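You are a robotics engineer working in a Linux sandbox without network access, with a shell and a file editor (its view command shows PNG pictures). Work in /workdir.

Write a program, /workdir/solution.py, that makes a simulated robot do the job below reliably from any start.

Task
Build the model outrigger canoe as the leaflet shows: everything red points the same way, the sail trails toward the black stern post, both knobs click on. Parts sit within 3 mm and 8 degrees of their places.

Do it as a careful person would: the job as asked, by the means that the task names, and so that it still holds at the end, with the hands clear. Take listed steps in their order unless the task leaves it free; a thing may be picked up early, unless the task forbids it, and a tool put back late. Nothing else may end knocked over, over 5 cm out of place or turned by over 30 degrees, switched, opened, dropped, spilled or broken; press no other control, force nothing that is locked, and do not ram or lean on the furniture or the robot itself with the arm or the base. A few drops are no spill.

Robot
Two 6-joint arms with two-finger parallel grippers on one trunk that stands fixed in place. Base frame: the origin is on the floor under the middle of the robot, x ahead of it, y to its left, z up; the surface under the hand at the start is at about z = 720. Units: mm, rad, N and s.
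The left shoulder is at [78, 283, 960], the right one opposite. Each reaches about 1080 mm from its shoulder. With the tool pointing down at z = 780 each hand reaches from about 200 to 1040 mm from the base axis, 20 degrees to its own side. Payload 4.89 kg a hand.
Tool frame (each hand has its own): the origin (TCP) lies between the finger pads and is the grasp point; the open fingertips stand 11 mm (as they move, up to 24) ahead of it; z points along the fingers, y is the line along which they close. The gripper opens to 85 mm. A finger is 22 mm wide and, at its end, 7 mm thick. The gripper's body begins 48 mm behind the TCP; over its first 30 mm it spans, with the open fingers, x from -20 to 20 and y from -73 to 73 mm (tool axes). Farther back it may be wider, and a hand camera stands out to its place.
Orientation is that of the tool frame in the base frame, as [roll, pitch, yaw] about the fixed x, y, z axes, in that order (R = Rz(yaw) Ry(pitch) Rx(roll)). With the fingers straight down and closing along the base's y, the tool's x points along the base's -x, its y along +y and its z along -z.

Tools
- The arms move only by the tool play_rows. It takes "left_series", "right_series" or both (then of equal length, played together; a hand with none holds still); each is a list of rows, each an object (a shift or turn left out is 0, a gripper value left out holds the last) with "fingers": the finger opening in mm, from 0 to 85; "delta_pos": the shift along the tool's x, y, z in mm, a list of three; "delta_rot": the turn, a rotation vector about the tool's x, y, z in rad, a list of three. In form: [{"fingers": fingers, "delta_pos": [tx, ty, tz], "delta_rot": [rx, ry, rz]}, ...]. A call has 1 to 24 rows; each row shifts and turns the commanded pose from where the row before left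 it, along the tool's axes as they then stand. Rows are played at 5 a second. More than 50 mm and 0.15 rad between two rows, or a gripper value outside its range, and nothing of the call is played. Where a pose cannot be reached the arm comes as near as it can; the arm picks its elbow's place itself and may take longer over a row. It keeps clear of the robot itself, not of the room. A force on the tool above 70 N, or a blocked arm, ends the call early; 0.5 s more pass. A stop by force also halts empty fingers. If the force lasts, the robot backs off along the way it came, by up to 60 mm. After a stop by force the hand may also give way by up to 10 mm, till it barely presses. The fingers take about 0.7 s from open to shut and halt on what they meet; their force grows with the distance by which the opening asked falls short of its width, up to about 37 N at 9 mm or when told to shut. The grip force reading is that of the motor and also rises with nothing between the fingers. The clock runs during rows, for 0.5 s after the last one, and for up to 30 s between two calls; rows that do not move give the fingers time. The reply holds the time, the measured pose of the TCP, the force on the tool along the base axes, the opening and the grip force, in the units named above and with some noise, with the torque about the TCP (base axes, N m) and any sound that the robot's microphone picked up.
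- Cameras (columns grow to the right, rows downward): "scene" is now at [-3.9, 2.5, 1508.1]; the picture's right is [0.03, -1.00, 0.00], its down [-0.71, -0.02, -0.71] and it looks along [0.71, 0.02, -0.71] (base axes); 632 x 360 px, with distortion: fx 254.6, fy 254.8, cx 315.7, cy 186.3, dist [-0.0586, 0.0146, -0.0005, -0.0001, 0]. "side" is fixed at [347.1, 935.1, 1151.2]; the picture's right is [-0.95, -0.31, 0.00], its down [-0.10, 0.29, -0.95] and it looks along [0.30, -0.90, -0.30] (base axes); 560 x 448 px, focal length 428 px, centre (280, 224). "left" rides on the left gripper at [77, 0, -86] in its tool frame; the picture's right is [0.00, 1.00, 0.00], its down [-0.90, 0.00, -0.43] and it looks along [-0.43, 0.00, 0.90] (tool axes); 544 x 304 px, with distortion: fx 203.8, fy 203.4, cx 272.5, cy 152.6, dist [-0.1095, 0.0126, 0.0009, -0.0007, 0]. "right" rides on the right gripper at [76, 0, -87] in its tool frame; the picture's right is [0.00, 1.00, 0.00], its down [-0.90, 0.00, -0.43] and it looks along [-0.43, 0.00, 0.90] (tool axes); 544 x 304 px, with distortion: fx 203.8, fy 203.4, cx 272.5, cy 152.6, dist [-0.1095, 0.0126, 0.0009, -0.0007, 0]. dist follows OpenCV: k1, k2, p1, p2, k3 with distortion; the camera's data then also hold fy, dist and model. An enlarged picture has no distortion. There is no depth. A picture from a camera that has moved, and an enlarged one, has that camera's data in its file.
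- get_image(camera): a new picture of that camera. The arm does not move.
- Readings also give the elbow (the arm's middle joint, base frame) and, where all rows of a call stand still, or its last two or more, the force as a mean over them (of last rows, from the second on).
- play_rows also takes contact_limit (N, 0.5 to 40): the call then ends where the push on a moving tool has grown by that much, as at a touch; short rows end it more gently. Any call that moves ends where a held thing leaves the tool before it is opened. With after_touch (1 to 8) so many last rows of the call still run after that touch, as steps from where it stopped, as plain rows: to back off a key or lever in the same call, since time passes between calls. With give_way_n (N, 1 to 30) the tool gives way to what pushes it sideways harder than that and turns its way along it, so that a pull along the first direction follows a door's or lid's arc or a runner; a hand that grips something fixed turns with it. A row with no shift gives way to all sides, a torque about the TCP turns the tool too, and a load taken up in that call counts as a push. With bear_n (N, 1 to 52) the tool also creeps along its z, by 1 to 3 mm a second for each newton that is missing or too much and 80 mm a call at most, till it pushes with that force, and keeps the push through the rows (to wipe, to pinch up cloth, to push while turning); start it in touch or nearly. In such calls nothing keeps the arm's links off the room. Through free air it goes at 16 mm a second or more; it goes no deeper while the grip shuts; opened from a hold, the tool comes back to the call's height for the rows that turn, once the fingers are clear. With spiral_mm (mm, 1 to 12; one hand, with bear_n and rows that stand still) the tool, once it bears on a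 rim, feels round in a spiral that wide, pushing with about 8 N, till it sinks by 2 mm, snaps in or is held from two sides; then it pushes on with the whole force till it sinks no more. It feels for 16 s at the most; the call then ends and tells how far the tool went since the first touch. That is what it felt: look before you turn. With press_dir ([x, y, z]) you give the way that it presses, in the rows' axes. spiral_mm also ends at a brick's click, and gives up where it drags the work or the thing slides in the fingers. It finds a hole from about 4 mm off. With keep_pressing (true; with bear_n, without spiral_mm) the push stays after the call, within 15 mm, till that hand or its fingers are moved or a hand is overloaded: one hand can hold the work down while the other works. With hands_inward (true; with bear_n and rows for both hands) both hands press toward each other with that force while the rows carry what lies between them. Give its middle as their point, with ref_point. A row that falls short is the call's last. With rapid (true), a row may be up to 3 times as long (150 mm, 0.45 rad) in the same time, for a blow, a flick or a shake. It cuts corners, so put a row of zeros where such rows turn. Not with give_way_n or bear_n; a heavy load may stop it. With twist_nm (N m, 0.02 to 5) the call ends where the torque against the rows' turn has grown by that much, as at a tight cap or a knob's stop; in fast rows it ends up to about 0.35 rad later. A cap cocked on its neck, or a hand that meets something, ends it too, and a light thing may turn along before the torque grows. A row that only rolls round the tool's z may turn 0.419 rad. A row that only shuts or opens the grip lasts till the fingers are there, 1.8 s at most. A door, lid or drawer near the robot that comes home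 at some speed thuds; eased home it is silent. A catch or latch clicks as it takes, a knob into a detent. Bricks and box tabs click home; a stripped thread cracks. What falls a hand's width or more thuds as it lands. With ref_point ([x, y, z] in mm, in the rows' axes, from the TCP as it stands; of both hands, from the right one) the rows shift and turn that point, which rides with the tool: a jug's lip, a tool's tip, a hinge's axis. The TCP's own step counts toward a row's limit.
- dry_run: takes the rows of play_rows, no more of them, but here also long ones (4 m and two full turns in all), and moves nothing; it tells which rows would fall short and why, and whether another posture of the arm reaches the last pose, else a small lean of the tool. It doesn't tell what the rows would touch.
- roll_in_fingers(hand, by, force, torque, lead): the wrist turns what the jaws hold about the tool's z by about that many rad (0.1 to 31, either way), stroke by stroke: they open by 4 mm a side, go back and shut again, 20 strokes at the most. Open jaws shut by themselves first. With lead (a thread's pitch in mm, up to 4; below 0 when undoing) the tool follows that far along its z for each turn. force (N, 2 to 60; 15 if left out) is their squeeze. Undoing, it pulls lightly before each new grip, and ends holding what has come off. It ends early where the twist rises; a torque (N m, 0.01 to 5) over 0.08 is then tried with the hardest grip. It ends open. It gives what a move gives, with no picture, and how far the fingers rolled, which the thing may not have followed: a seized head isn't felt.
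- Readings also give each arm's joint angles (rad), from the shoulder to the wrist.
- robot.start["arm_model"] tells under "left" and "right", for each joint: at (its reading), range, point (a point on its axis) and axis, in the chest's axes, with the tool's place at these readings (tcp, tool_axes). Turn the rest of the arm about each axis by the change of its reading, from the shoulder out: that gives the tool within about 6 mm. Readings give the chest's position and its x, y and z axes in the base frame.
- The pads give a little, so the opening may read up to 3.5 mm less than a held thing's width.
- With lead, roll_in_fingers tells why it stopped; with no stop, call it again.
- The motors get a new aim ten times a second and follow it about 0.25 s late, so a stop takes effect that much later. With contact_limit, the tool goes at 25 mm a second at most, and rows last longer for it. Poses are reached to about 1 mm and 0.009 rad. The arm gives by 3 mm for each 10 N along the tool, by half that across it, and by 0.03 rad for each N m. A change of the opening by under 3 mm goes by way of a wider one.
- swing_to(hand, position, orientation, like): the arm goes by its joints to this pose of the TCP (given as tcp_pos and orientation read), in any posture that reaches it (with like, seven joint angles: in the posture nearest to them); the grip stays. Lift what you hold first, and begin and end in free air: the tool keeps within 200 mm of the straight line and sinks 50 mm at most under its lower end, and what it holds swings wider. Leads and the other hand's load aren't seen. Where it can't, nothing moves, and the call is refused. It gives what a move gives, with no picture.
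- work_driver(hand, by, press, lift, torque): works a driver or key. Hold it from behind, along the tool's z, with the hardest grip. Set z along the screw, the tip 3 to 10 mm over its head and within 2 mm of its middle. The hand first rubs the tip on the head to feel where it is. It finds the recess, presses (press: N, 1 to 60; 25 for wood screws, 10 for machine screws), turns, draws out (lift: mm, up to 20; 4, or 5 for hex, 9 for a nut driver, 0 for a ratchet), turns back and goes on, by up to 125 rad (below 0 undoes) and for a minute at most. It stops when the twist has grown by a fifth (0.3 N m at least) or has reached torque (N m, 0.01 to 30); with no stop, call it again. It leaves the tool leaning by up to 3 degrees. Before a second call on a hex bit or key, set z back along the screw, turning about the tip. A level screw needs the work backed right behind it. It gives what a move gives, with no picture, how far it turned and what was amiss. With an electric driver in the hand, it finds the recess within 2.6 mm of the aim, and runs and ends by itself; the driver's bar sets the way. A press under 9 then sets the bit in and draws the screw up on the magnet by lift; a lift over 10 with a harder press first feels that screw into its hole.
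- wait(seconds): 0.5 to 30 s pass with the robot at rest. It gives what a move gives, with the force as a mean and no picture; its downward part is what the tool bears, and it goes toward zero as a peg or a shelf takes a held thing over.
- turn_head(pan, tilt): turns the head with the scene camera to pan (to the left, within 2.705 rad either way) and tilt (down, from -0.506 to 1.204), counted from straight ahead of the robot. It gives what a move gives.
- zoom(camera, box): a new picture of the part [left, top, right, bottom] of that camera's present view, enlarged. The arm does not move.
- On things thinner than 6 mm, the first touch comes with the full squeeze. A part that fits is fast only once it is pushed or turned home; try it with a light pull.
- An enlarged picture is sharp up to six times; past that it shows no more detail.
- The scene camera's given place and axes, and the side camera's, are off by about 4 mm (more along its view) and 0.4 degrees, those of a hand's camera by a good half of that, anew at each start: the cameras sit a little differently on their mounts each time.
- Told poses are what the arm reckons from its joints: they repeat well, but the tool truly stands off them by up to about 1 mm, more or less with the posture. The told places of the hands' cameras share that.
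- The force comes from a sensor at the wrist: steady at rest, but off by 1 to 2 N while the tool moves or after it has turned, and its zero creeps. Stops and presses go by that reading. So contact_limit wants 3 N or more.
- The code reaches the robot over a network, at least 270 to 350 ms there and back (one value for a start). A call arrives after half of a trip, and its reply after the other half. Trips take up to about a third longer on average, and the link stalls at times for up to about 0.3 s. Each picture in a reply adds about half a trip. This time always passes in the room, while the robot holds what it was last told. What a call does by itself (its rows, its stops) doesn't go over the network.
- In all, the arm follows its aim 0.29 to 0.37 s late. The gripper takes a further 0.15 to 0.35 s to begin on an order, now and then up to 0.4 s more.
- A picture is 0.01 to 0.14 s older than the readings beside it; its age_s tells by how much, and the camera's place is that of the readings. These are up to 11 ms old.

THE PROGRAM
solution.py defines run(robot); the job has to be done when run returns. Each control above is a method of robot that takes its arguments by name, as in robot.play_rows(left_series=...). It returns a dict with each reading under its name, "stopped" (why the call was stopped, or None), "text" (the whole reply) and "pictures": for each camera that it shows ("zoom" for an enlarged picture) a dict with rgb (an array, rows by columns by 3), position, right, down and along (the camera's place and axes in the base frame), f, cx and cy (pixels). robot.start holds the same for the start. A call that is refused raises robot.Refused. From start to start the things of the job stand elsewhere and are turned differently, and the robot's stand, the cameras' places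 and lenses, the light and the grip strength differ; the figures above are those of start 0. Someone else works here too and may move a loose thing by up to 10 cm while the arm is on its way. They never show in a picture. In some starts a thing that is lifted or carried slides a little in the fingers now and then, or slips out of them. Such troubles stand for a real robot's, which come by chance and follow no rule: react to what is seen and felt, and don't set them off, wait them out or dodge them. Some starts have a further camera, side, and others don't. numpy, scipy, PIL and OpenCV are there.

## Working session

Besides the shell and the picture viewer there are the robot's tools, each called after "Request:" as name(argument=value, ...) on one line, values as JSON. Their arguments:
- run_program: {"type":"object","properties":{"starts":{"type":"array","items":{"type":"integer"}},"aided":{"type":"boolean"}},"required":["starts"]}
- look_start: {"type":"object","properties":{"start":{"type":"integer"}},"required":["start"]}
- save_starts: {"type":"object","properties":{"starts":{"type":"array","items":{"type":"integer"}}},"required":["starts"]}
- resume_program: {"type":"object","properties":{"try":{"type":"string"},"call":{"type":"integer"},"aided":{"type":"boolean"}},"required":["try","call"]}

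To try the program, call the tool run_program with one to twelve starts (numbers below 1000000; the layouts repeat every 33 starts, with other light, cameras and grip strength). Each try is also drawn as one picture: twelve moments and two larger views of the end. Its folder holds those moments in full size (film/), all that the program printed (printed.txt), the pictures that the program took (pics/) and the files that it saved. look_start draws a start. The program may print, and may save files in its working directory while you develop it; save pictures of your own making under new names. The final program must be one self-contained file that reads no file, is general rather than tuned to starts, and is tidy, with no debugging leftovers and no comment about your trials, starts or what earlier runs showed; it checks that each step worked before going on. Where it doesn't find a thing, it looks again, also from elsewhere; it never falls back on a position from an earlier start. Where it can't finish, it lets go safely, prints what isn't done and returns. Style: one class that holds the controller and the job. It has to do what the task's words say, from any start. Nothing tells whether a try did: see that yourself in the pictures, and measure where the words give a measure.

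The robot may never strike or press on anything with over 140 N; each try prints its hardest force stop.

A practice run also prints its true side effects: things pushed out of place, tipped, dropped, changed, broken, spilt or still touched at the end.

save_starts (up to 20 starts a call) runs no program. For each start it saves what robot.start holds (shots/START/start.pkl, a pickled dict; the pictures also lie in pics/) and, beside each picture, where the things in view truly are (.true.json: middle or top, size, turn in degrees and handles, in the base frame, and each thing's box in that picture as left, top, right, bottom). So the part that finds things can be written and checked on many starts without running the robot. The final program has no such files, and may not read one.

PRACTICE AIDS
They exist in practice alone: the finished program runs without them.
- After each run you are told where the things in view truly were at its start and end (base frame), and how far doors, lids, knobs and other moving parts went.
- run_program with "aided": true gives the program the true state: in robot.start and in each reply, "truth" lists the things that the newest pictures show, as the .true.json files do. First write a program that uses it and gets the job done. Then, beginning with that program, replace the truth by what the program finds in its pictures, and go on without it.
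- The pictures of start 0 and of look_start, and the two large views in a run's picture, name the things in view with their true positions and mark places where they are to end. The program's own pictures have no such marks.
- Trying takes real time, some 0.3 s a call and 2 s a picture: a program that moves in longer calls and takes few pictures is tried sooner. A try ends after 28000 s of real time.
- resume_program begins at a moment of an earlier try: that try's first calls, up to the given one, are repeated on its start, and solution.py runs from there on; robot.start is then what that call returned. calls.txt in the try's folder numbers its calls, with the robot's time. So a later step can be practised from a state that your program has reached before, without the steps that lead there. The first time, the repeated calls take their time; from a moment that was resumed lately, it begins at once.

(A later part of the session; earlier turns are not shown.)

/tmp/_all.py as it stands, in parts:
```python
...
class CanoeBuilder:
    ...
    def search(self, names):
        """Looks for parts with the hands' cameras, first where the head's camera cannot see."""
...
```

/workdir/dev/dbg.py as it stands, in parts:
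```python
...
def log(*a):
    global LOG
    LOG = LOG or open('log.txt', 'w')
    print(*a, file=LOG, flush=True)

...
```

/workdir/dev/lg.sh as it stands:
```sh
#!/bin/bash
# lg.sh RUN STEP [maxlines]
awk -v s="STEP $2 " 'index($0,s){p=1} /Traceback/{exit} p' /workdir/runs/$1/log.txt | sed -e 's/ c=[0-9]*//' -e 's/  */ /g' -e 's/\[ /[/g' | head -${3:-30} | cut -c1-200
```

View /tmp/m.png

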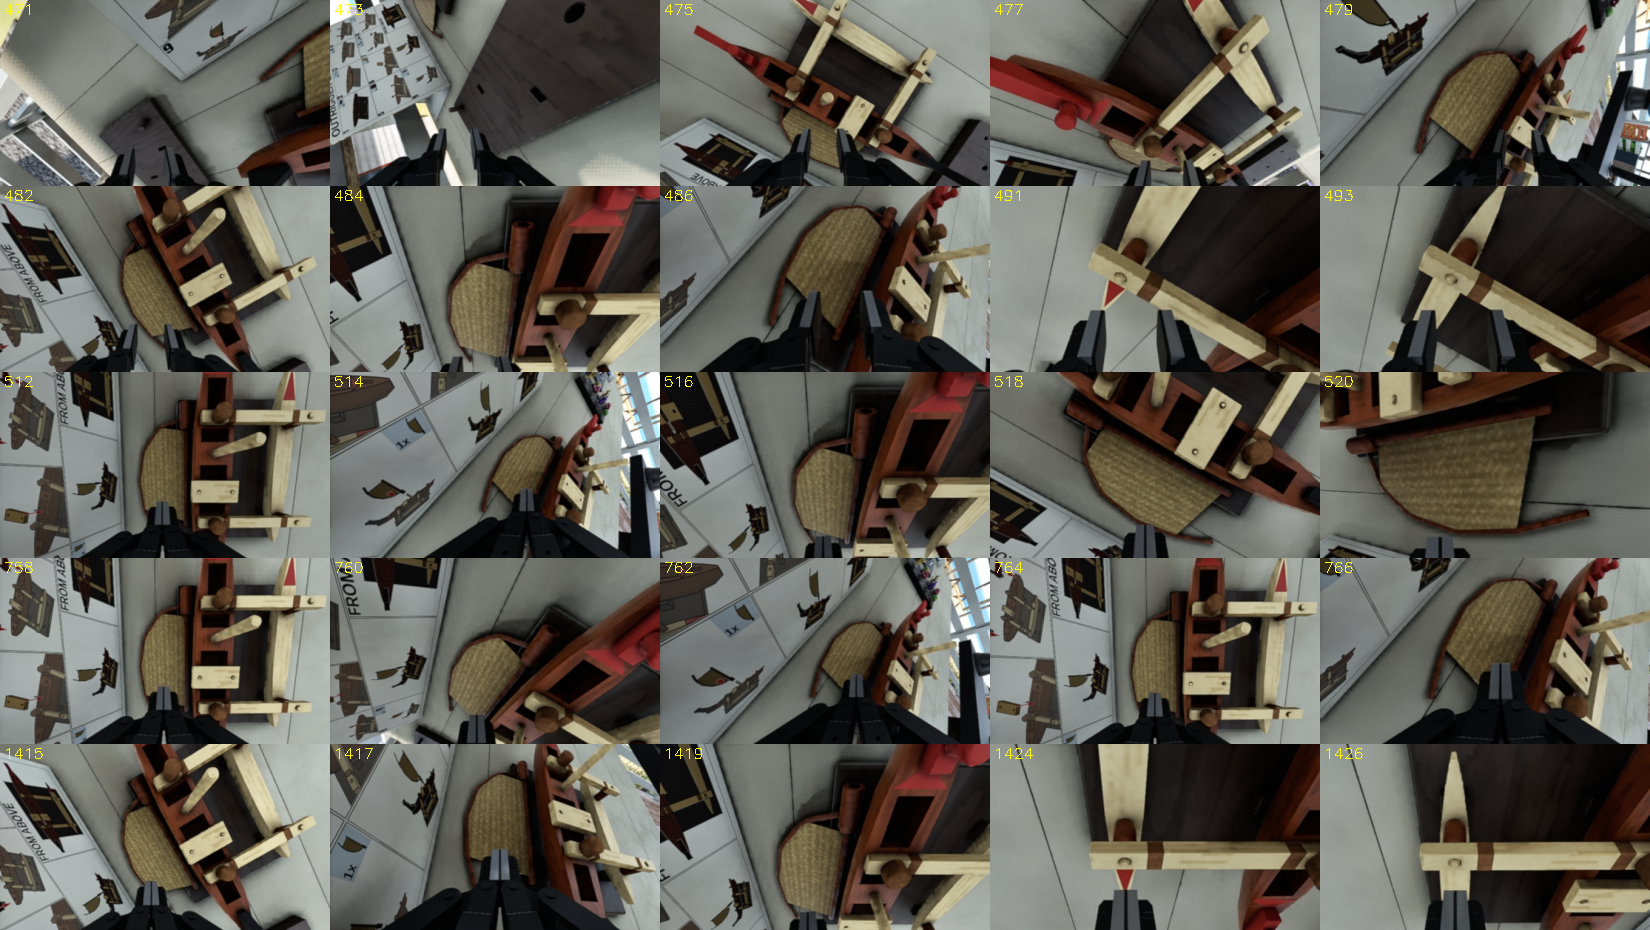

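```bash
cd /workdir && bash dev/lg.sh 023_start21 8 34; grep -n "PICK prow\|VERIFY" runs/023_start21/log.txt | sed -n '16,24p' | cut -c1-200
```

```text
[178 t=436] STEP 8 prow board
[182 t=450] PICK prow board left cost 18.5 hand_over w 76.0 tilt 1 at [883. 191.4 726.4] b 0.75 err [0. -0.6 0.4]
[185 t=457] grasped left w 75.9 miss [0.3,-0.7,0.2] [-0.1,-0.1,-0.1]° F [0.6, -0.3, 0.6]
[192 t=472] hand [-0.4,-0.1,0.0] [0.3,-0.4,-0.2]° s0.71 w 75.9 err0 [0.1 0.7 -0.5] err [-0. 0.4 -0.3] yaw 0 tilt 45 | hull [-0.2,0.2,0.1] s0.67
[195 t=479] grasped right w 12.1 miss [-0.2,0.7,0.2] [-0.1,-0.1,0.0]° F [0.4, 0.2, 0.0]
[201 t=494] hand [-0.3,-0.1,-0.3] [-0.1,0.1,0.0]° s0.64 w 12.1 err0 [-0.4 -0. 0.5] err [-0.5 -0.4 0.7] yaw -90 tilt 0 | hull [0.0,0.7,-0.7] s0.78
 off [0.4,-0.7,22.7] [0.1,0.2,0.0]° F [0.3, 0.0, 0.1]
[204 t=499] hand [-0.1,0.1,-0.1] [-0.1,0.1,0.1]° s0.64 w 12.1 err0 [0.3 -0.1 0.2] err [0.3 -0.2 0.3] yaw -90 tilt 0 | hull [0.2,0.0,-0.6] s0.76
 off [-0.1,0.2,11.2] [0.2,0.3,-0.1]° F [-0.1, 0.2, -0.5]
[208 t=505] hand [0.2,0.1,0.0] [0.0,0.0,0.1]° s0.64 w 12.1 err0 [-0.3 -0.6 -0. ] err [-0.3 -0.4 -0.1] yaw -90 tilt 0 | hull [0.0,0.2,-0.8] s0.76
 off [-0.8,0.5,12.0] [0.2,0.3,-0.2]° F [0.4, 0.0, 1.1]
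[212 t=512] hand [-0.1,0.0,-0.2] [0.0,0.0,-0.1]° s0.66 w 12.1 err0 [0.5 -0. -0.5] err [0.5 -0.2 -0.3] yaw -90 tilt 0 | hull [-0.1,0.0,-0.5] s0.76
 off [1.0,0.2,10.6] [0.1,0.3,-0.2]° F [-0.7, 0.2, -0.5]
[216 t=518] hand [0.1,0.0,0.1] [0.0,0.0,-0.1]° s0.63 w 12.1 err0 [0.4 -0.4 0.8] err [0.5 -0.3 0.7] yaw -90 tilt 0 | hull [0.0,0.0,-0.8] s0.76
 off [-1.9,0.1,12.9] [0.2,0.3,-0.1]° F [-0.3, 0.1, 0.8]
[220 t=524] hand [-0.2,0.1,-0.2] [0.0,-0.1,0.0]° s0.63 w 12.1 err0 [-0.1 -0.5 -1. ] err [-0. -0.7 -0.8] yaw -90 tilt 0 | hull [-0.1,0.1,-0.7] s0.76
 off [0.6,-0.5,10.2] [0.3,0.2,-0.1]° F [-0.4, -0.4, -0.5]
[224 t=530] hand [0.2,0.0,0.1] [-0.1,0.0,0.0]° s0.65 w 12.1 err0 [-0. -0.5 1. ] err [-0.1 -0.3 0.9] yaw -90 tilt 0 | hull [0.1,-0.2,-0.5] s0.76
 off [-0.8,1.7,12.7] [0.4,0.2,-0.1]° F [-0.0, 0.3, 1.2]
[228 t=536] hand [-0.3,0.0,-0.2] [0.0,-0.1,-0.1]° s0.62 w 12.1 err0 [-0. -0.9 -0.5] err [0. -1.2 -0.2] yaw -90 tilt 1 | hull [0.1,0.0,-0.7] s0.77
 off [-1.0,-1.3,11.7] [-0.1,0.1,0.0]° F [0.5, -0.5, 1.0]
[232 t=542] hand [-0.1,0.0,-0.1] [0.0,-0.1,0.0]° s0.60 w 12.1 err0 [0.4 -2. -0.7] err [0.4 -2. -0.5] yaw -90 tilt 1 | hull [0.2,0.0,-0.6] s0.76
 off [-2.4,0.1,11.3] [-0.1,0.2,0.0]° F [-0.1, 0.2, 0.6]
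[236 t=548] hand [0.1,0.0,-0.1] [-0.1,0.0,0.0]° s0.62 w 12.1 err0 [0.4 -1.6 -0. ] err [0.4 -1.4 0. ] yaw -90 tilt 0 | hull [-0.3,0.1,-0.6] s0.78
 off [-1.6,2.0,11.8] [0.1,-0.2,0.0]° F [-0.2, -0.0, 1.0]
[240 t=554] hand [-0.1,0.1,-0.1] [0.0,0.0,0.0]° s0.61 w 12.1 err0 [0.3 -1.7 -0.7] err [0.4 -1.8 -0.5] yaw -90 tilt 0 | hull [0.1,0.0,-0.8] s0.77
 off [-0.4,1.1,11.4] [0.1,-0.2,0.1]° F [0.3, -0.5, 1.1]
[244 t=561] hand [-0.1,0.0,-0.1] [0.0,0.1,0.0]° s0.59 w 12.1 err0 [0.2 -1.7 -0.7] err [0.2 -1.8 -0.6] yaw -90 tilt 0 | hull [-0.1,-0.2,-0.8] s0.77
 off [-2.3,-0.9,11.4] [0.1,-0.1,0.1]° F [0.4, 0.0, 0.7]
[247 t=566] TROUBLE the prow board does not go home ['build', 'insert', 'peck']
 fixture hull ['0.67', '0.67']
 fixture block ['0.90']
 fixture leaflet ['0.54']
 fixture rack ['0.83']
102:[182 t=450 c=74] PICK prow board left cost 18.5 hand_over w 76.0 tilt 1 at [883.  191.4 726.4] b 0.75 err [ 0.  -0.6  0.4]
145:[271 t=634 c=98]   VERIFY True [0.5,0.5,0.1] [0.9,-0.1,0.0]° b 0.90 seen 0.95 goal-truth [ 0.5 -0.3  0.3] yaw -90 tilt 0 | hull [0.0,-0.2,0.1] s0.72
146:[271 t=634 c=98]   VERIFY True [0.7,0.3,0.2] [0.3,0.2,0.0]° b 0.81 seen 0.26 goal-truth [-0.4 -0.3  0.3] yaw -101 tilt 0 | hull [0.1,0.2,0.0] s0.76
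147:[273 t=640 c=99]   VERIFY True [0.1,0.4,0.3] [0.3,-0.1,0.1]° b 0.75 seen 0.60 goal-truth [-0.4 -0.4  0.3] yaw -101 tilt 0 | hull [0.1,0.0,-0.2] s0.74
148:[273 t=640 c=99]   VERIFY True [-0.2,0.0,0.0] [0.1,-0.6,0.1]° b 0.69 seen 0.30 goal-truth [-0.3 -0.3  0.3] yaw 73 tilt 0 | hull [-0.1,-0.1,0.0] s0.76
149:[276 t=649 c=99]   VERIFY True [0.2,0.2,0.3] [0.1,-1.3,0.4]° b 0.84 seen 0.64 goal-truth [-0.6  0.6  0.3] yaw 73 tilt 0 | hull [-0.9,-0.3,-0.3] s0.61
150:[276 t=649 c=100]   VERIFY True [-0.7,0.0,-0.1] [-0.2,1.8,0.3]° b 0.77 seen 0.85 goal-truth [ 0.1 -0.4  0.3] yaw -90 tilt 0 | hull [1.0,0.2,0.0] s0.76
151:[276 t=649 c=100]   VERIFY True [0.5,-0.2,-0.2] [-0.1,0.1,0.2]° b 0.90 seen 0.85 goal-truth [ 0.3 -0.1  0.3] yaw 90 tilt 0 | hull [-0.2,0.0,-0.1] s0.74
152:[276 t=649 c=100]   VERIFY True [0.0,0.2,0.3] [0.2,-0.1,-0.1]° b 0.73 seen 1.00 goal-truth [ 0.7 -0.3 -0.2] yaw -147 tilt 0 | hull [0.1,-0.1,0.0] s0.74
```

```bash
cd /workdir && cat dev/tx.py | head -20; python3 dev/tx.py 023_start21 right 200-222; grep -n -A8 "PICK prow" runs/023_start21/log.txt | tail -22 | cut -c1-200;  awk '/^--- 203 /,/^--- 204/' runs/023_start21/texts.txt | cut -c1-400 | head -5
```

```text
"tx.py RUN hand n...: short form of the replies"
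import sys,re
T=open(f'/workdir/runs/{sys.argv[1]}/texts.txt').read().split('--- ')[1:]; h=sys.argv[2]
for n in sys.argv[3:]:
    a,_,b=n.partition('-')
    for k in range(int(a),int(b or a)+1):
        L=T[k-1].splitlines()
        if 'zoom' in L[0]: continue
        print(' '.join(re.sub(r'^\w+: ','',l) if ': ' in l and not l[0].isdigit() else l for l in L if not re.match(r'(left|right)_(joint|elbow|orient)|chest|head|'+('left' if h=='right' else 'right'),l)).replace(', ',',')[:330])
200 play_rows {'contact_limit': 8}  494.3 [784.6,-100.7,836.5] [0.0,-0.3,0.1] [0.04,0.0,-0.01] 12.1 19.7 right joints allow a turn about the tool's z of: [1.222,-4.887]
202 play_rows {}  496.8 [785.6,-99.9,829.2] [-0.1,-0.2,0.1] [0.02,-0.02,0.0] 12.1 19.7 right joints allow a turn about the tool's z of: [1.222,-4.887]
203 play_rows {'contact_limit': 4.728}  499.3 [785.4,-100.4,825.0] [0.2,0.1,-0.5] [-0.04,0.04,0.01] 12.1 19.8 right joints allow a turn about the tool's z of: [1.222,-4.887] stopped in row 8 (right hand): the force on the tool changed by as much as was asked; the commanded pose now lies on the row's line,as far along as the tool
205 play_rows {'contact_limit': 7}  501.5 [785.5,-100.2,829.8] [-0.1,-0.2,-0.5] [0.03,-0.01,0.0] 12.1 19.9 right joints allow a turn about the tool's z of: [1.222,-4.887]
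206 play_rows {}  502.9 [785.5,-99.2,829.7] [-0.1,-0.4,-0.3] [0.06,-0.03,0.0] 12.1 20.3 right joints allow a turn about the tool's z of: [1.222,-4.887]
207 play_rows {'contact_limit': 4.728}  505.1 [785.8,-99.9,825.6] [0.0,-0.4,1.1] [-0.06,0.01,0.01] 12.1 19.4 right joints allow a turn about the tool's z of: [1.222,-4.887] stopped in row 7 (right hand): the force on the tool changed by as much as was asked; the commanded pose now lies on the row's line,as far along as the tool 
209 play_rows {'contact_limit': 7}  507.6 [786.0,-99.0,830.0] [-0.1,-0.4,-0.5] [0.06,-0.02,-0.02] 12.1 19.9 right joints allow a turn about the tool's z of: [1.222,-4.887]
210 play_rows {}  508.9 [785.9,-102.1,829.7] [0.2,-0.1,-0.2] [0.0,0.03,0.0] 12.1 20.0 right joints allow a turn about the tool's z of: [1.222,-4.887]
211 play_rows {'contact_limit': 4.728}  511.6 [785.6,-101.2,824.8] [0.2,0.7,-0.5] [0.01,-0.02,0.0] 12.1 19.5 right joints allow a turn about the tool's z of: [1.222,-4.887] stopped in row 8 (right hand): the force on the tool changed by as much as was asked; the commanded pose now lies on the row's line,as far along as the tool 
213 play_rows {'contact_limit': 7}  514.0 [785.7,-101.7,829.9] [-0.4,0.3,-0.2] [-0.05,-0.05,0.0] 12.1 20.1 right joints allow a turn about the tool's z of: [1.222,-4.887]
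214 play_rows {}  515.4 [785.4,-98.8,828.9] [0.2,-0.5,0.3] [0.08,0.03,0.0] 12.1 19.8 right joints allow a turn about the tool's z of: [1.222,-4.887]
215 play_rows {'contact_limit': 4.728}  517.7 [785.5,-98.7,826.3] [0.1,0.3,0.8] [-0.05,0.02,0.0] 12.1 19.8 right joints allow a turn about the tool's z of: [1.222,-4.887] stopped in row 7 (right hand): the force on the tool changed by as much as was asked; the commanded pose now lies on the row's line,as far along as the tool go
217 play_rows {'contact_limit': 7}  520.0 [785.5,-98.7,830.4] [-0.2,0.1,-0.3] [-0.04,-0.03,0.0] 12.1 19.8 right joints allow a turn about the tool's z of: [1.222,-4.887]
218 play_rows {}  521.4 [784.3,-99.7,830.2] [0.3,0.1,-0.2] [0.0,0.05,-0.01] 12.1 19.6 right joints allow a turn about the tool's z of: [1.222,-4.887]
219 play_rows {'contact_limit': 4.728}  523.9 [784.9,-100.3,824.8] [-0.4,0.4,-0.5] [-0.07,-0.12,-0.01] 12.1 19.6 right joints allow a turn about the tool's z of: [1.222,-4.887] stopped in row 9 (right hand): the force on the tool changed by as much as was asked; the commanded pose now lies on the row's line,as far along as the t
221 play_rows {'contact_limit': 7}  526.2 [784.0,-99.6,830.7] [0.4,-0.1,0.0] [0.0,0.06,0.0] 12.1 20.2 right joints allow a turn about the tool's z of: [1.222,-4.887]
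222 play_rows {}  527.7 [786.9,-99.7,829.4] [-0.4,-0.2,0.3] [0.03,-0.07,0.0] 12.1 19.6 right joints allow a turn about the tool's z of: [1.222,-4.887]
102:[182 t=450 c=74] PICK prow board left cost 18.5 hand_over w 76.0 tilt 1 at [883.  191.4 726.4] b 0.75 err [ 0.  -0.6  0.4]
103-[185 t=457 c=74]   grasped left w 75.9 miss [0.3,-0.7,0.2] [-0.1,-0.1,-0.1]° F [0.6, -0.3, 0.6]
104-[192 t=472 c=74]  hand [-0.4,-0.1,0.0] [0.3,-0.4,-0.2]° s0.71 w 75.9 err0 [ 0.1  0.7 -0.5] err [-0.   0.4 -0.3] yaw 0 tilt 45 | hull [-0.2,0.2,0.1] s0.67
105-[195 t=479 c=74]   grasped right w 12.1 miss [-0.2,0.7,0.2] [-0.1,-0.1,0.0]° F [0.4, 0.2, 0.0]
106-[201 t=494 c=75]  hand [-0.3,-0.1,-0.3] [-0.1,0.1,0.0]° s0.64 w 12.1 err0 [-0.4 -0.   0.5] err [-0.5 -0.4  0.7] yaw -90 tilt 0 | hull [0.0,0.7,-0.7] s0.78
107-      off [0.4,-0.7,22.7] [0.1,0.2,0.0]° F [0.3, 0.0, 0.1]
108-[204 t=499 c=75]  hand [-0.1,0.1,-0.1] [-0.1,0.1,0.1]° s0.64 w 12.1 err0 [ 0.3 -0.1  0.2] err [ 0.3 -0.2  0.3] yaw -90 tilt 0 | hull [0.2,0.0,-0.6] s0.76
109-      off [-0.1,0.2,11.2] [0.2,0.3,-0.1]° F [-0.1, 0.2, -0.5]
110-[208 t=505 c=76]  hand [0.2,0.1,0.0] [0.0,0.0,0.1]° s0.64 w 12.1 err0 [-0.3 -0.6 -0. ] err [-0.3 -0.4 -0.1] yaw -90 tilt 0 | hull [0.0,0.2,-0.8] s0.76
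--
157:[280 t=662 c=101] PICK prow board right cost 4.1 None w 12.5 tilt 22 at [514.6  69.6 734.5] b 0.81 err [ 0.6 -0.4  0.5]
158-[283 t=668 c=101]   grasped right w 12.3 miss [-0.2,0.2,0.2] [-0.2,-0.2,0.2]° F [-0.2, -0.5, 0.1]
159-[288 t=678 c=101]  hand [-0.5,0.0,-0.4] [-0.1,0.5,0.0]° s0.59 w 12.3 err0 [ 0.3 -0.6  0.8] err [ 0.3 -1.1  0.9] yaw -90 tilt 4 | hull [-0.2,-0.5,-0.5] s0.81
160-      off [0.9,0.2,22.9] [0.2,0.5,-0.2]° F [0.6, 0.2, 0.1]
161-[291 t=683 c=101]  hand [0.0,0.1,0.0] [0.0,0.4,0.0]° s0.59 w 12.3 err0 [ 0.3 -1.5  0.2] err [ 0.4 -1.5  0. ] yaw -90 tilt 3 | hull [-0.1,-0.1,-0.5] s0.78
162-      off [0.3,0.3,11.0] [0.2,0.5,-0.2]° F [-0.2, 0.0, 0.5]
163-[296 t=690 c=102]  hand [0.1,0.0,0.1] [0.1,0.4,0.0]° s0.61 w 12.3 err0 [-0.3 -1.4  0.6] err [-0.3 -1.3  0.4] yaw -90 tilt 3 | hull [0.2,0.1,-0.5] s0.77
164-      off [-1.0,0.3,11.3] [0.1,0.3,0.2]° F [-0.6, 0.2, 1.5]
165-[301 t=700 c=102]  hand [0.1,0.0,0.0] [0.0,0.4,0.0]° s0.62 w 12.3 err0 [-0.3 -1.   0.4] err [-0.3 -0.9  0.1] yaw -90 tilt 2 | hull [-0.2,0.1,-0.5] s0.75
--- 203 play_rows {'contact_limit': 4.728} 
time_s: 499.3
left_tcp_pos: [501.5, 600.3, 990.5]
left_orientation: [-3.14, -0.002, 2.477]
left_contact_force: [-1.5, 1.3, -0.5]
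```

```bash
cd /workdir && cat > dev/pecks.py <<'E'
import glob,re,sys
for run in sorted(sum((glob.glob(f'/workdir/runs/{g}') for g in sys.argv[1:]),[])):
    L=open(run+'/log.txt').read(); T=open(run+'/texts.txt').read()
    g=max(map(float,re.findall(r'gripper_force: ([\d.]+)',T)))
    out=[]
    for part in re.split(r'(?=STEP \d+ )',L)[1:]:
        out.append('%s%d%s'%(part.split()[2][:3].replace('ste','stn'),part.count('      off ')-1,'!' if 'TROUBLE' in part else ''))
    print(run.split('/')[-1][:3],run.split('start')[1].rjust(3),'%2.0f'%g,' '.join(o for o in out if not re.fullmatch(r'\D+1',o)))
E
python3 dev/pecks.py '017_*' '018_*' '019_*' '023_*' | sort -k3 -n
```

```text
019 110 20 flo-1! flo11! boo-1! pro2 stn2 sai-1!
023  21 21 pro11! pro3 sai3
019  99 22 stn-1! stn-1! stn-1!
017  47 25 str2 sea2
017  34 26 
023  26 27 
017  50 28 
017  45 29 pro2
019 103 29 kno-1! pro-1! pro3 mas-1! mas-1! mas-1! sai2
019 107 29 flo-1! flo-1! flo-1! flo-1! flo-1!
018  81 30 kno-1! pro7 mas-1!
019 104 30 stn-1! stn-1! stn-1!
023  97 30 stn5 sai1! sai-1!
017  33 31 str2
017  51 31 
018  82 31 str-1! str-1! str-1! pro3 stn-1! stn-1! stn-1! stn-1!
017  52 33 
017  43 34 
018  77 35 str-1! stn-1! stn-1! stn-1! stn-1!
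018  85 35 kno-1! pro-1! pro-1!
019 105 35 flo-1! mas-1!
018  73 36 flo-1! kno-1!
019 102 36 stn-1! stn-1! stn-1!
019 106 36 kno-1! sea-1! pro-1! stn-1! stn-1! stn-1! stn-1!
019 108 36 kno-1! sai-1!
023  64 36 sea2 sai1! sai-1!
018  70 38 kno-1! sea-1! sea-1! sea-1! sea-1! sea-1!
019 109 38 pro-1! mas-1! mas-1! mas-1! mas-1! mas-1!
017  48 39 boo7! sea2
018  84 39 flo-1! boo-1!
018  80 42 boo-1! stn-1! stn-1! stn-1! stn-1!
019 100 42 str-1! kno-1! pro-1! mas-1! sai1! sai1! sea-1! sea-1! sea-1!
023  59 42 pro6
018  78 43 boo-1! sea-1!
019 101 43 sea-1! sai-1! sai4!
017  35 44 pro-1!
017  68 44 
018  79 44 flo-1! str-1! boo-1! kno-1!
018  74 45 boo-1! boo-1! pro2
018  83 45 boo-1! kno-1!
017  46 46 
023  31 46 sai9!
```

```bash
cd /workdir && cat > /tmp/p.py <<'E'
import glob,re,sys
for kind in ('prow','stern','float'):
  for run in sorted(sum((glob.glob(f'/workdir/runs/{g}') for g in ('017_*','018_*','019_*','023_*')),[])):
    L=open(run+'/log.txt').read()
    for part in re.split(r'(?=STEP \d+ )',L)[1:]:
        if part.split()[2]==kind and part.count('      off ')>2:
            print(kind,run.split('/')[-1],re.findall(r'PICK.*? (left|right).*?(w \S+ tilt \d+)',part)[-1],' '.join(re.findall(r' off (\S+)',part)[1:]),re.findall(r' off \S+ (\S+)',part)[1],'| V',re.findall(r'VERIFY \S+ (\S+ \S+)',part)[:1])
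E
python3 /tmp/p.py
```

```text
prow 017_start45 ('left', 'w 76.0 tilt 0') [0.0,0.5,10.8] [0.5,-0.1,0.9] [-0.1,-0.2,-0.2]° | V ['[0.5,-0.2,0.5] [0.1,0.3,-0.3]°']
prow 018_start74 ('left', 'w 17.0 tilt 10') [1.4,0.1,12.0] [-0.3,0.2,-0.2] [0.1,0.1,0.3]° | V ['[0.7,0.3,-0.2] [-0.2,0.5,-0.1]°']
prow 018_start81 ('right', 'w 12.5 tilt 22') [-0.3,0.2,12.2] [1.5,0.1,11.1] [0.1,-0.8,11.5] [4.0,0.7,11.1] [0.7,-0.1,9.5] [-1.4,-0.1,12.9] [0.4,0.7,-0.1] [0.1,-0.1,0.1]° | V ['[0.2,0.5,0.0] [0.1,0.4,0.0]°']
prow 018_start82 ('left', 'w 17.0 tilt 11') [-0.3,-0.2,12.1] [-1.7,0.0,11.7] [1.6,0.0,-0.4] [0.1,0.2,0.1]° | V ['[0.0,0.0,-0.3] [-0.1,0.2,0.3]°']
prow 019_start103 ('left', 'w 17.0 tilt 59') [0.0,0.3,6.8] [-4.0,0.6,11.5] [0.8,0.2,3.0] [0.1,0.1,0.0]° | V ['[0.5,0.1,0.0] [0.0,0.3,-0.3]°']
prow 019_start110 ('left', 'w 76.0 tilt 1') [0.1,0.5,10.0] [0.2,-0.3,0.6] [0.0,0.0,0.1]° | V ['[0.5,-0.2,0.1] [0.1,0.7,-0.2]°']
prow 023_start21 ('left', 'w 76.0 tilt 1') [-0.1,0.2,11.2] [-0.8,0.5,12.0] [1.0,0.2,10.6] [-1.9,0.1,12.9] [0.6,-0.5,10.2] [-0.8,1.7,12.7] [-1.0,-1.3,11.7] [-2.4,0.1,11.3] [-1.6,2.0,11.8] [-0.4,1.1,11.4] [-2.3,-0.9,11.4] [0.2,0.3,-0.1]° | V ['[0.5,0.5,0.1] [0.9,-0.1,0.0]°']
prow 023_start21 ('right', 'w 12.5 tilt 22') [0.3,0.3,11.0] [-1.0,0.3,11.3] [1.8,0.2,1.0] [0.2,0.5,-0.2]° | V ['[0.5,0.1,0.5] [-0.3,-0.4,0.3]°']
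prow 023_start59 ('right', 'w 12.5 tilt 22') [0.8,0.2,10.2] [-1.1,0.4,11.3] [-0.1,-0.8,11.0] [-2.2,-0.7,11.5] [-2.2,1.1,11.3] [1.7,-0.2,-0.2] [0.0,0.5,0.1]° | V ['[0.5,-0.1,0.1] [0.3,0.2,-0.3]°']
stern 019_start110 ('left', 'w 22 tilt 10') [0.1,1.0,12.5] [-0.3,0.0,-0.3] [0.1,0.1,0.2]° | V ['[0.0,-0.1,-0.4] [-0.1,-0.3,-0.1]°']
stern 023_start97 ('left', 'w 22.0 tilt 10') [0.0,0.1,10.3] [0.5,1.1,13.0] [0.3,-1.7,12.0] [1.2,0.0,11.6] [-0.4,-0.3,-0.5] [0.1,-0.2,-0.4]° | V ['[-0.3,0.0,-0.7] [-0.1,-0.3,-0.2]°']
float 019_start110 ('right', 'w 22 tilt 13') [0.8,0.4,8.1] [-0.1,0.4,8.0] [-1.0,0.4,8.1] [0.0,-0.6,8.0] [1.8,0.3,8.1] [-2.1,0.1,8.3] [0.1,2.3,8.5] [-1.3,2.3,8.4] [2.0,-0.6,8.4] [2.1,1.4,8.5] [-2.0,-1.7,8.4] [0.2,0.1,-0.2]° | V []
```

```bash
cd /workdir && cat > dev/bias.py <<'E'
import glob,re,sys,numpy as np
np.set_printoptions(suppress=True,precision=2,linewidth=200,sign=' ',floatmode='fixed')
R={};V={}
for run in sorted(sum((glob.glob(f'/workdir/runs/{g}') for g in sys.argv[1:]),[])):
    L=open(run+'/log.txt').read()
    for part in re.split(r'(?=STEP \d+ )',L)[1:]:
        o=re.findall(r' off (\S+) (\S+)°',part); v=re.findall(r'VERIFY \S+ (\S+) (\S+)°',part)
        if 'TROUBLE' in part or len(o)<2 or not v: continue
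        k=part.split()[2]; w=re.findall(r'grasped (\w+) w (\S+)',part)[-1]
        for key in [k]+([k+' '+w[0]+str(round(float(w[1])/4)*4)] if k in('prow','stern','float') else []):
            R.setdefault(key,[]).append(eval(o[-1][0])+eval(o[-1][1])); V.setdefault(key,[]).append(eval(v[0][0])+eval(v[0][1]))
for k in sorted(R): print(k.ljust(14),len(R[k]),'held',np.mean(R[k],0)[:3],'sd',np.std(R[k],0)[:3],'| verify',np.mean(V[k],0),'sd',np.std(V[k],0)[:3])
E
python3 dev/bias.py '017_*' '018_*' '019_*' '023_*'; bash dev/lg.sh 019_start110 0 200 | grep -A26 "PICK float" | tail -62 | grep -v "^ *\(hull\|block\|leaf\|rack\|fixture\)" | head -24
```

```text
boom           82 held [-0.12  0.05  0.20] sd [ 0.34  0.27  0.58] | verify [-0.11 -0.08  0.32 -0.59 -0.01 -0.02] sd [ 0.29  0.26  0.27]
float          41 held [-0.10  0.15  0.24] sd [ 0.39  0.25  0.69] | verify [-0.21  0.00  0.96 -0.01  0.27  0.05] sd [ 0.44  0.24  0.48]
float left24   1 held [ 0.30  0.40 -0.30] sd [ 0.00  0.00  0.00] | verify [-0.60  0.30  0.20 -0.20  0.00  0.00] sd [ 0.00  0.00  0.00]
float right20  3 held [-0.83 -0.10  1.23] sd [ 0.75  0.29  1.05] | verify [-0.67 -0.23  1.10 -0.07  0.20  0.00] sd [ 0.57  0.37  0.49]
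float right24  37 held [-0.05  0.16  0.18] sd [ 0.28  0.24  0.59] | verify [-0.16  0.01  0.97 -0.01  0.28  0.06] sd [ 0.41  0.21  0.47]
knob           82 held [ 0.05 -0.04  0.18] sd [ 0.22  0.23  0.60] | verify [ 0.05 -0.02  0.06  0.07 -0.09 -0.02] sd [ 0.17  0.12  0.13]
mast           32 held [-0.02  0.48  0.21] sd [ 0.34  0.49  0.30] | verify [-0.01  0.04 -0.17 -0.07 -0.00 -0.03] sd [ 0.27  0.18  0.17]
prow           40 held [ 0.36  0.14  0.50] sd [ 0.73  0.25  1.02] | verify [ 0.24  0.11  0.13 -0.03  0.24 -0.07] sd [ 0.31  0.21  0.22]
prow left12    2 held [ 0.45 -0.25  0.25] sd [ 0.25  0.05  0.25] | verify [ 0.45 -0.10  0.20  0.10  0.20 -0.15] sd [ 0.15  0.00  0.10]
prow right12   38 held [ 0.35  0.16  0.51] sd [ 0.75  0.24  1.04] | verify [ 0.23  0.12  0.13 -0.03  0.24 -0.07] sd [ 0.31  0.21  0.22]
sail           28 held [-0.50 -0.10 -0.35] sd [ 0.42  0.45  0.86] | verify [-0.36  0.23  0.01  0.06 -0.18 -0.10] sd [ 0.37  0.45  0.29]
seat           40 held [-0.08  0.21 -0.57] sd [ 0.42  0.30  0.36] | verify [-0.13  0.17 -0.75 -0.03 -0.13  0.02] sd [ 0.34  0.32  0.22]
stern          33 held [-0.11 -0.12  0.04] sd [ 0.28  0.28  0.46] | verify [ 0.07  0.10 -0.61  0.00 -0.22 -0.33] sd [ 0.27  0.23  0.26]
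stern left20   6 held [ 0.02 -0.17  0.25] sd [ 0.23  0.48  0.89] | verify [ 0.13  0.12 -0.50  0.08 -0.20 -0.25] sd [ 0.34  0.19  0.16]
stern left24   27 held [-0.13 -0.11 -0.01] sd [ 0.28  0.21  0.27] | verify [ 0.06  0.10 -0.63 -0.01 -0.22 -0.35] sd [ 0.25  0.24  0.27]
strut          83 held [ 0.05  0.08  0.21] sd [ 0.37  0.28  0.81] | verify [-0.05  0.07  0.02  0.25 -0.03  0.01] sd [ 0.38  0.25  0.23]
 boom [629.8 -363.5 725. ] up [-0. -0. 1.] b 0.84 err [-1.2 0.5 0. ]
 seat [516.9 -177.1 724.4] up [0. -0. 1.] b 0.82 err [-1.1 -0.1 0.4]
 knob [870.1 -206.2 729. ] up [0. 0. 1.] b 0.78 err [0.1 -0.2 1. ]
 knob [859.7 -250.2 729.1] up [0. -0. 1.] b 0.76 err [0.7 0.8 1.1]
 float [671.5 -316.3 732.7] up [0. 1. 0.1] b 0.83 err [7.5 -5.3 -10.3]
[109 t=313] STEP 0 float
[115 t=346] EXAMINED float close [672. -316. 733.] merits ['0.50', '0.01'] at [664.7 -311.4 742.9] up [0. 1. 0.1] err [0.7 -0.4 -0.1] yaw -115 tilt 86
[119 t=376] PICK float right cost 13.3 hand_over w 22 tilt 13 at [664. -312.1 743.1] b 0.85 err [0. -1.1 0.1]
[122 t=386] grasped right w 22.0 miss [-0.3,-0.4,0.0] [0.1,0.2,0.2]° F [0.4, 0.1, -0.3]
[129 t=403] hand [0.3,0.3,0.6] [-0.5,-0.1,-0.2]° s0.70 w 22.0 err0 [0.6 -0.4 -0.3] err [0.1 0.2 -0.4] yaw 0 tilt 45 
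[132 t=410] grasped left w 24.1 miss [0.3,0.3,0.4] [0.2,0.0,0.2]° F [-0.4, -0.5, -0.2]
[138 t=425] hand [0.6,0.1,0.3] [0.0,0.2,-0.1]° s0.61 w 24.1 err0 [-0.1 0.4 0.6] err [-0.2 -0.2 0.3] yaw 90 tilt 1 | hull [-0.9,0.0,-0.4] s0.67
 off [2.2,0.2,18.1] [0.3,-0.2,0.3]° F [0.2, -0.1, -0.1]
[141 t=430] hand [0.2,0.0,0.1] [0.0,0.1,0.0]° s0.62 w 24.1 err0 [0. 0.4 0.6] err [-0. 0.2 0.5] yaw 90 tilt 1 | hull [-0.1,0.0,-0.1] s0.62
 off [0.8,0.4,8.1] [0.2,0.1,-0.2]° F [-0.2, -0.3, 0.6]
[145 t=436] hand [0.1,0.0,0.0] [0.0,0.0,0.0]° s0.62 w 24.1 err0 [-0.1 0.1 0.5] err [-0. 0.1 0.5] yaw 90 tilt 1 | hull [0.1,-0.1,-0.1] s0.64
 off [-0.1,0.4,8.0] [0.2,0.1,-0.2]° F [-0.3, -0.2, 1.2]
[149 t=442] hand [0.0,0.0,0.0] [0.0,0.0,0.0]° s0.62 w 24.1 err0 [-0.1 -0.1 0.4] err [-0.1 -0.1 0.5] yaw 90 tilt 1 | hull [0.1,0.0,-0.2] s0.63
 off [-1.0,0.4,8.1] [0.2,0.2,-0.2]° F [0.2, -0.2, 0.7]
[153 t=448] hand [0.0,0.0,-0.1] [0.0,0.1,0.0]° s0.62 w 24.1 err0 [-0.3 -0.1 0.4] err [-0.3 -0.1 0.4] yaw 90 tilt 1 | hull [0.1,-0.2,-0.2] s0.63
 off [0.0,-0.6,8.0] [0.2,0.0,-0.2]° F [0.2, -0.2, 1.1]
[157 t=454] hand [-0.1,0.0,-0.1] [0.0,0.2,0.0]° s0.62 w 24.1 err0 [-0.1 0.3 0.4] err [-0.1 0.4 0.5] yaw 90 tilt 1 | hull [-0.3,0.2,-0.2] s0.63
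 off [1.8,0.3,8.1] [0.2,-0.2,-0.2]° F [-0.4, 0.5, 0.9]
[161 t=459] hand [0.0,0.0,-0.1] [0.0,0.1,0.0]° s0.62 w 24.1 err0 [-0.2 0. 0.9] err [-0.2 0.1 0.9] yaw 90 tilt 1 | hull [0.2,0.0,0.0] s0.62
```

```bash
cd /workdir && cat > dev/defl.py <<'E'
import glob,re,sys,numpy as np
for run in sorted(sum((glob.glob(f'/workdir/runs/{g}') for g in sys.argv[1:]),[])):
    L=open(run+'/log.txt').read(); T=open(run+'/texts.txt').read().split('--- ')[1:]
    for part in re.split(r'(?=STEP \d+ )',L)[1:]:
        if part.count('      off ')>2:
            h=re.findall(r'grasped (\w+)',part)[-1]
            ns=[int(n) for n in re.findall(r'\[(\d+) t[^\n]*\n      off',part)][1:]
            pos=lambda k: np.array(eval(re.search(h+r'_tcp_pos: (.*)',T[k-1])[1]))
            rows=[]
            for n in ns:
                while 'contact_limit' not in T[n-1].splitlines()[0]: n-=1
                rows.append((pos(n-1),pos(n)))
            end=rows[-1][1]; f=lambda v: ','.join('%.1f'%a for a in v)
            print(run.split('/')[-1].replace('_start','/'),part.split()[2][:5],'!'*('TROUBLE' in part),' '.join('(%s>%s z%.1f)'%(f((a-end)[:2]),f((b-a)[:2]),(b-end)[2]) for a,b in rows[:7]))
E
python3 dev/defl.py '017_*' '018_*' '019_*' '023_start[256]*' '023_start97'
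```

```text
017/33 strut  (0.1,0.7>0.1,-1.0 z-0.2) (0.2,1.0>-0.2,-1.0 z0.0)
017/45 prow  (0.2,1.1>0.2,0.0 z10.0) (-0.4,0.1>0.4,-0.1 z0.0)
017/47 strut  (0.1,-1.9>-0.1,0.0 z11.8) (0.0,-0.7>0.0,0.7 z0.0)
017/47 seat  (-0.5,-0.9>0.1,-0.5 z10.6) (-0.7,-0.2>0.7,0.2 z0.0)
017/48 boom ! (-8.2,-0.6>-0.6,-0.1 z21.7) (-7.8,0.2>0.4,-0.2 z21.5) (-8.5,0.9>-0.6,-0.6 z14.1) (-4.1,-0.1>-0.3,-0.1 z20.5) (-5.7,-1.5>-0.5,0.6 z12.7) (-2.7,1.5>0.7,-0.3 z-2.0) (-0.3,0.3>0.3,-0.3 z0.0)
017/48 seat  (-0.4,0.8>0.0,-0.3 z9.9) (-0.6,0.5>0.6,-0.5 z0.0)
018/74 prow  (-0.3,-2.5>0.4,0.2 z12.1) (-0.4,0.8>0.4,-0.8 z0.0)
018/81 prow  (-0.3,-2.2>-0.3,-0.1 z11.9) (-0.7,-4.2>0.0,-0.1 z11.7) (-2.0,-3.3>0.3,0.3 z11.7) (0.2,-2.9>0.0,0.0 z12.0) (-1.0,1.2>0.1,-0.7 z10.1) (-0.7,2.8>-0.1,-0.1 z11.9) (0.0,0.6>0.0,-0.6 z0.0)
018/82 prow  (-0.2,1.2>0.2,0.1 z11.2) (-0.3,3.4>0.2,-0.2 z11.3) (0.1,0.1>-0.1,-0.1 z0.0)
019/101 sail ! (-0.1,1.8>-0.1,-0.1 z31.5) (0.4,2.3>0.3,-0.1 z32.2) (0.3,1.1>0.1,-0.3 z32.1) (0.2,0.0>-0.2,0.0 z0.0)
019/103 prow  (0.0,-0.9>0.3,0.0 z7.7) (0.4,1.5>0.2,0.0 z8.2) (-0.4,0.5>0.4,-0.5 z0.0)
019/103 sail  (-0.6,-0.8>0.1,0.1 z32.0) (-0.2,0.7>0.2,-0.7 z0.0)
019/110 float ! (2.0,-2.7>0.2,0.1 z0.4) (2.0,-1.7>0.1,0.0 z0.4) (2.1,-0.6>0.0,-0.3 z0.2) (1.0,-2.1>-0.1,0.2 z0.2) (1.8,-3.7>0.2,0.2 z0.2) (1.8,0.2>0.2,-0.2 z0.4) (4.0,-2.1>0.1,0.1 z0.2)
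019/110 prow  (1.1,1.2>-0.4,-0.6 z10.1) (-0.1,-0.4>0.1,0.4 z0.0)
019/110 stern  (1.2,-0.5>0.3,-0.1 z12.2) (0.3,-0.7>-0.3,0.7 z0.0)
023/21 prow ! (1.4,-3.2>-0.2,-0.5 z-1.5) (1.3,-2.5>0.3,-0.7 z-0.9) (1.7,-5.4>-0.3,0.9 z-1.7) (1.2,-2.1>0.1,0.1 z-0.2) (0.1,-3.0>0.6,-0.6 z-1.7) (2.7,-3.0>0.0,0.1 z0.2) (-0.4,-1.8>0.3,-0.1 z0.0)
023/21 prow  (0.0,1.3>-0.1,0.1 z10.2) (0.0,2.9>0.0,-0.4 z10.3) (0.0,-0.4>0.0,0.4 z0.0)
023/21 sail  (-0.8,-3.5>0.4,0.0 z32.2) (0.3,-2.4>0.0,0.3 z31.5) (-0.3,-1.3>0.3,1.3 z0.0)
023/59 prow  (0.2,0.4>0.2,0.0 z11.0) (0.4,2.3>0.4,-0.2 z11.4) (-0.6,2.3>0.0,-0.9 z11.1) (-0.6,2.4>0.2,1.1 z11.1) (1.6,3.9>-0.3,-0.2 z11.1) (-0.2,-0.4>0.2,0.4 z0.0)
023/64 seat  (-0.2,1.5>0.1,0.0 z11.2) (0.0,0.5>0.0,-0.5 z0.0)
023/97 stern  (3.6,-0.5>-0.6,0.6 z9.5) (4.2,-0.6>0.1,0.4 z11.7) (1.4,0.0>0.0,-0.1 z11.7) (2.2,-0.9>-0.1,0.2 z11.5) (0.0,0.3>0.0,-0.3 z0.0)
```

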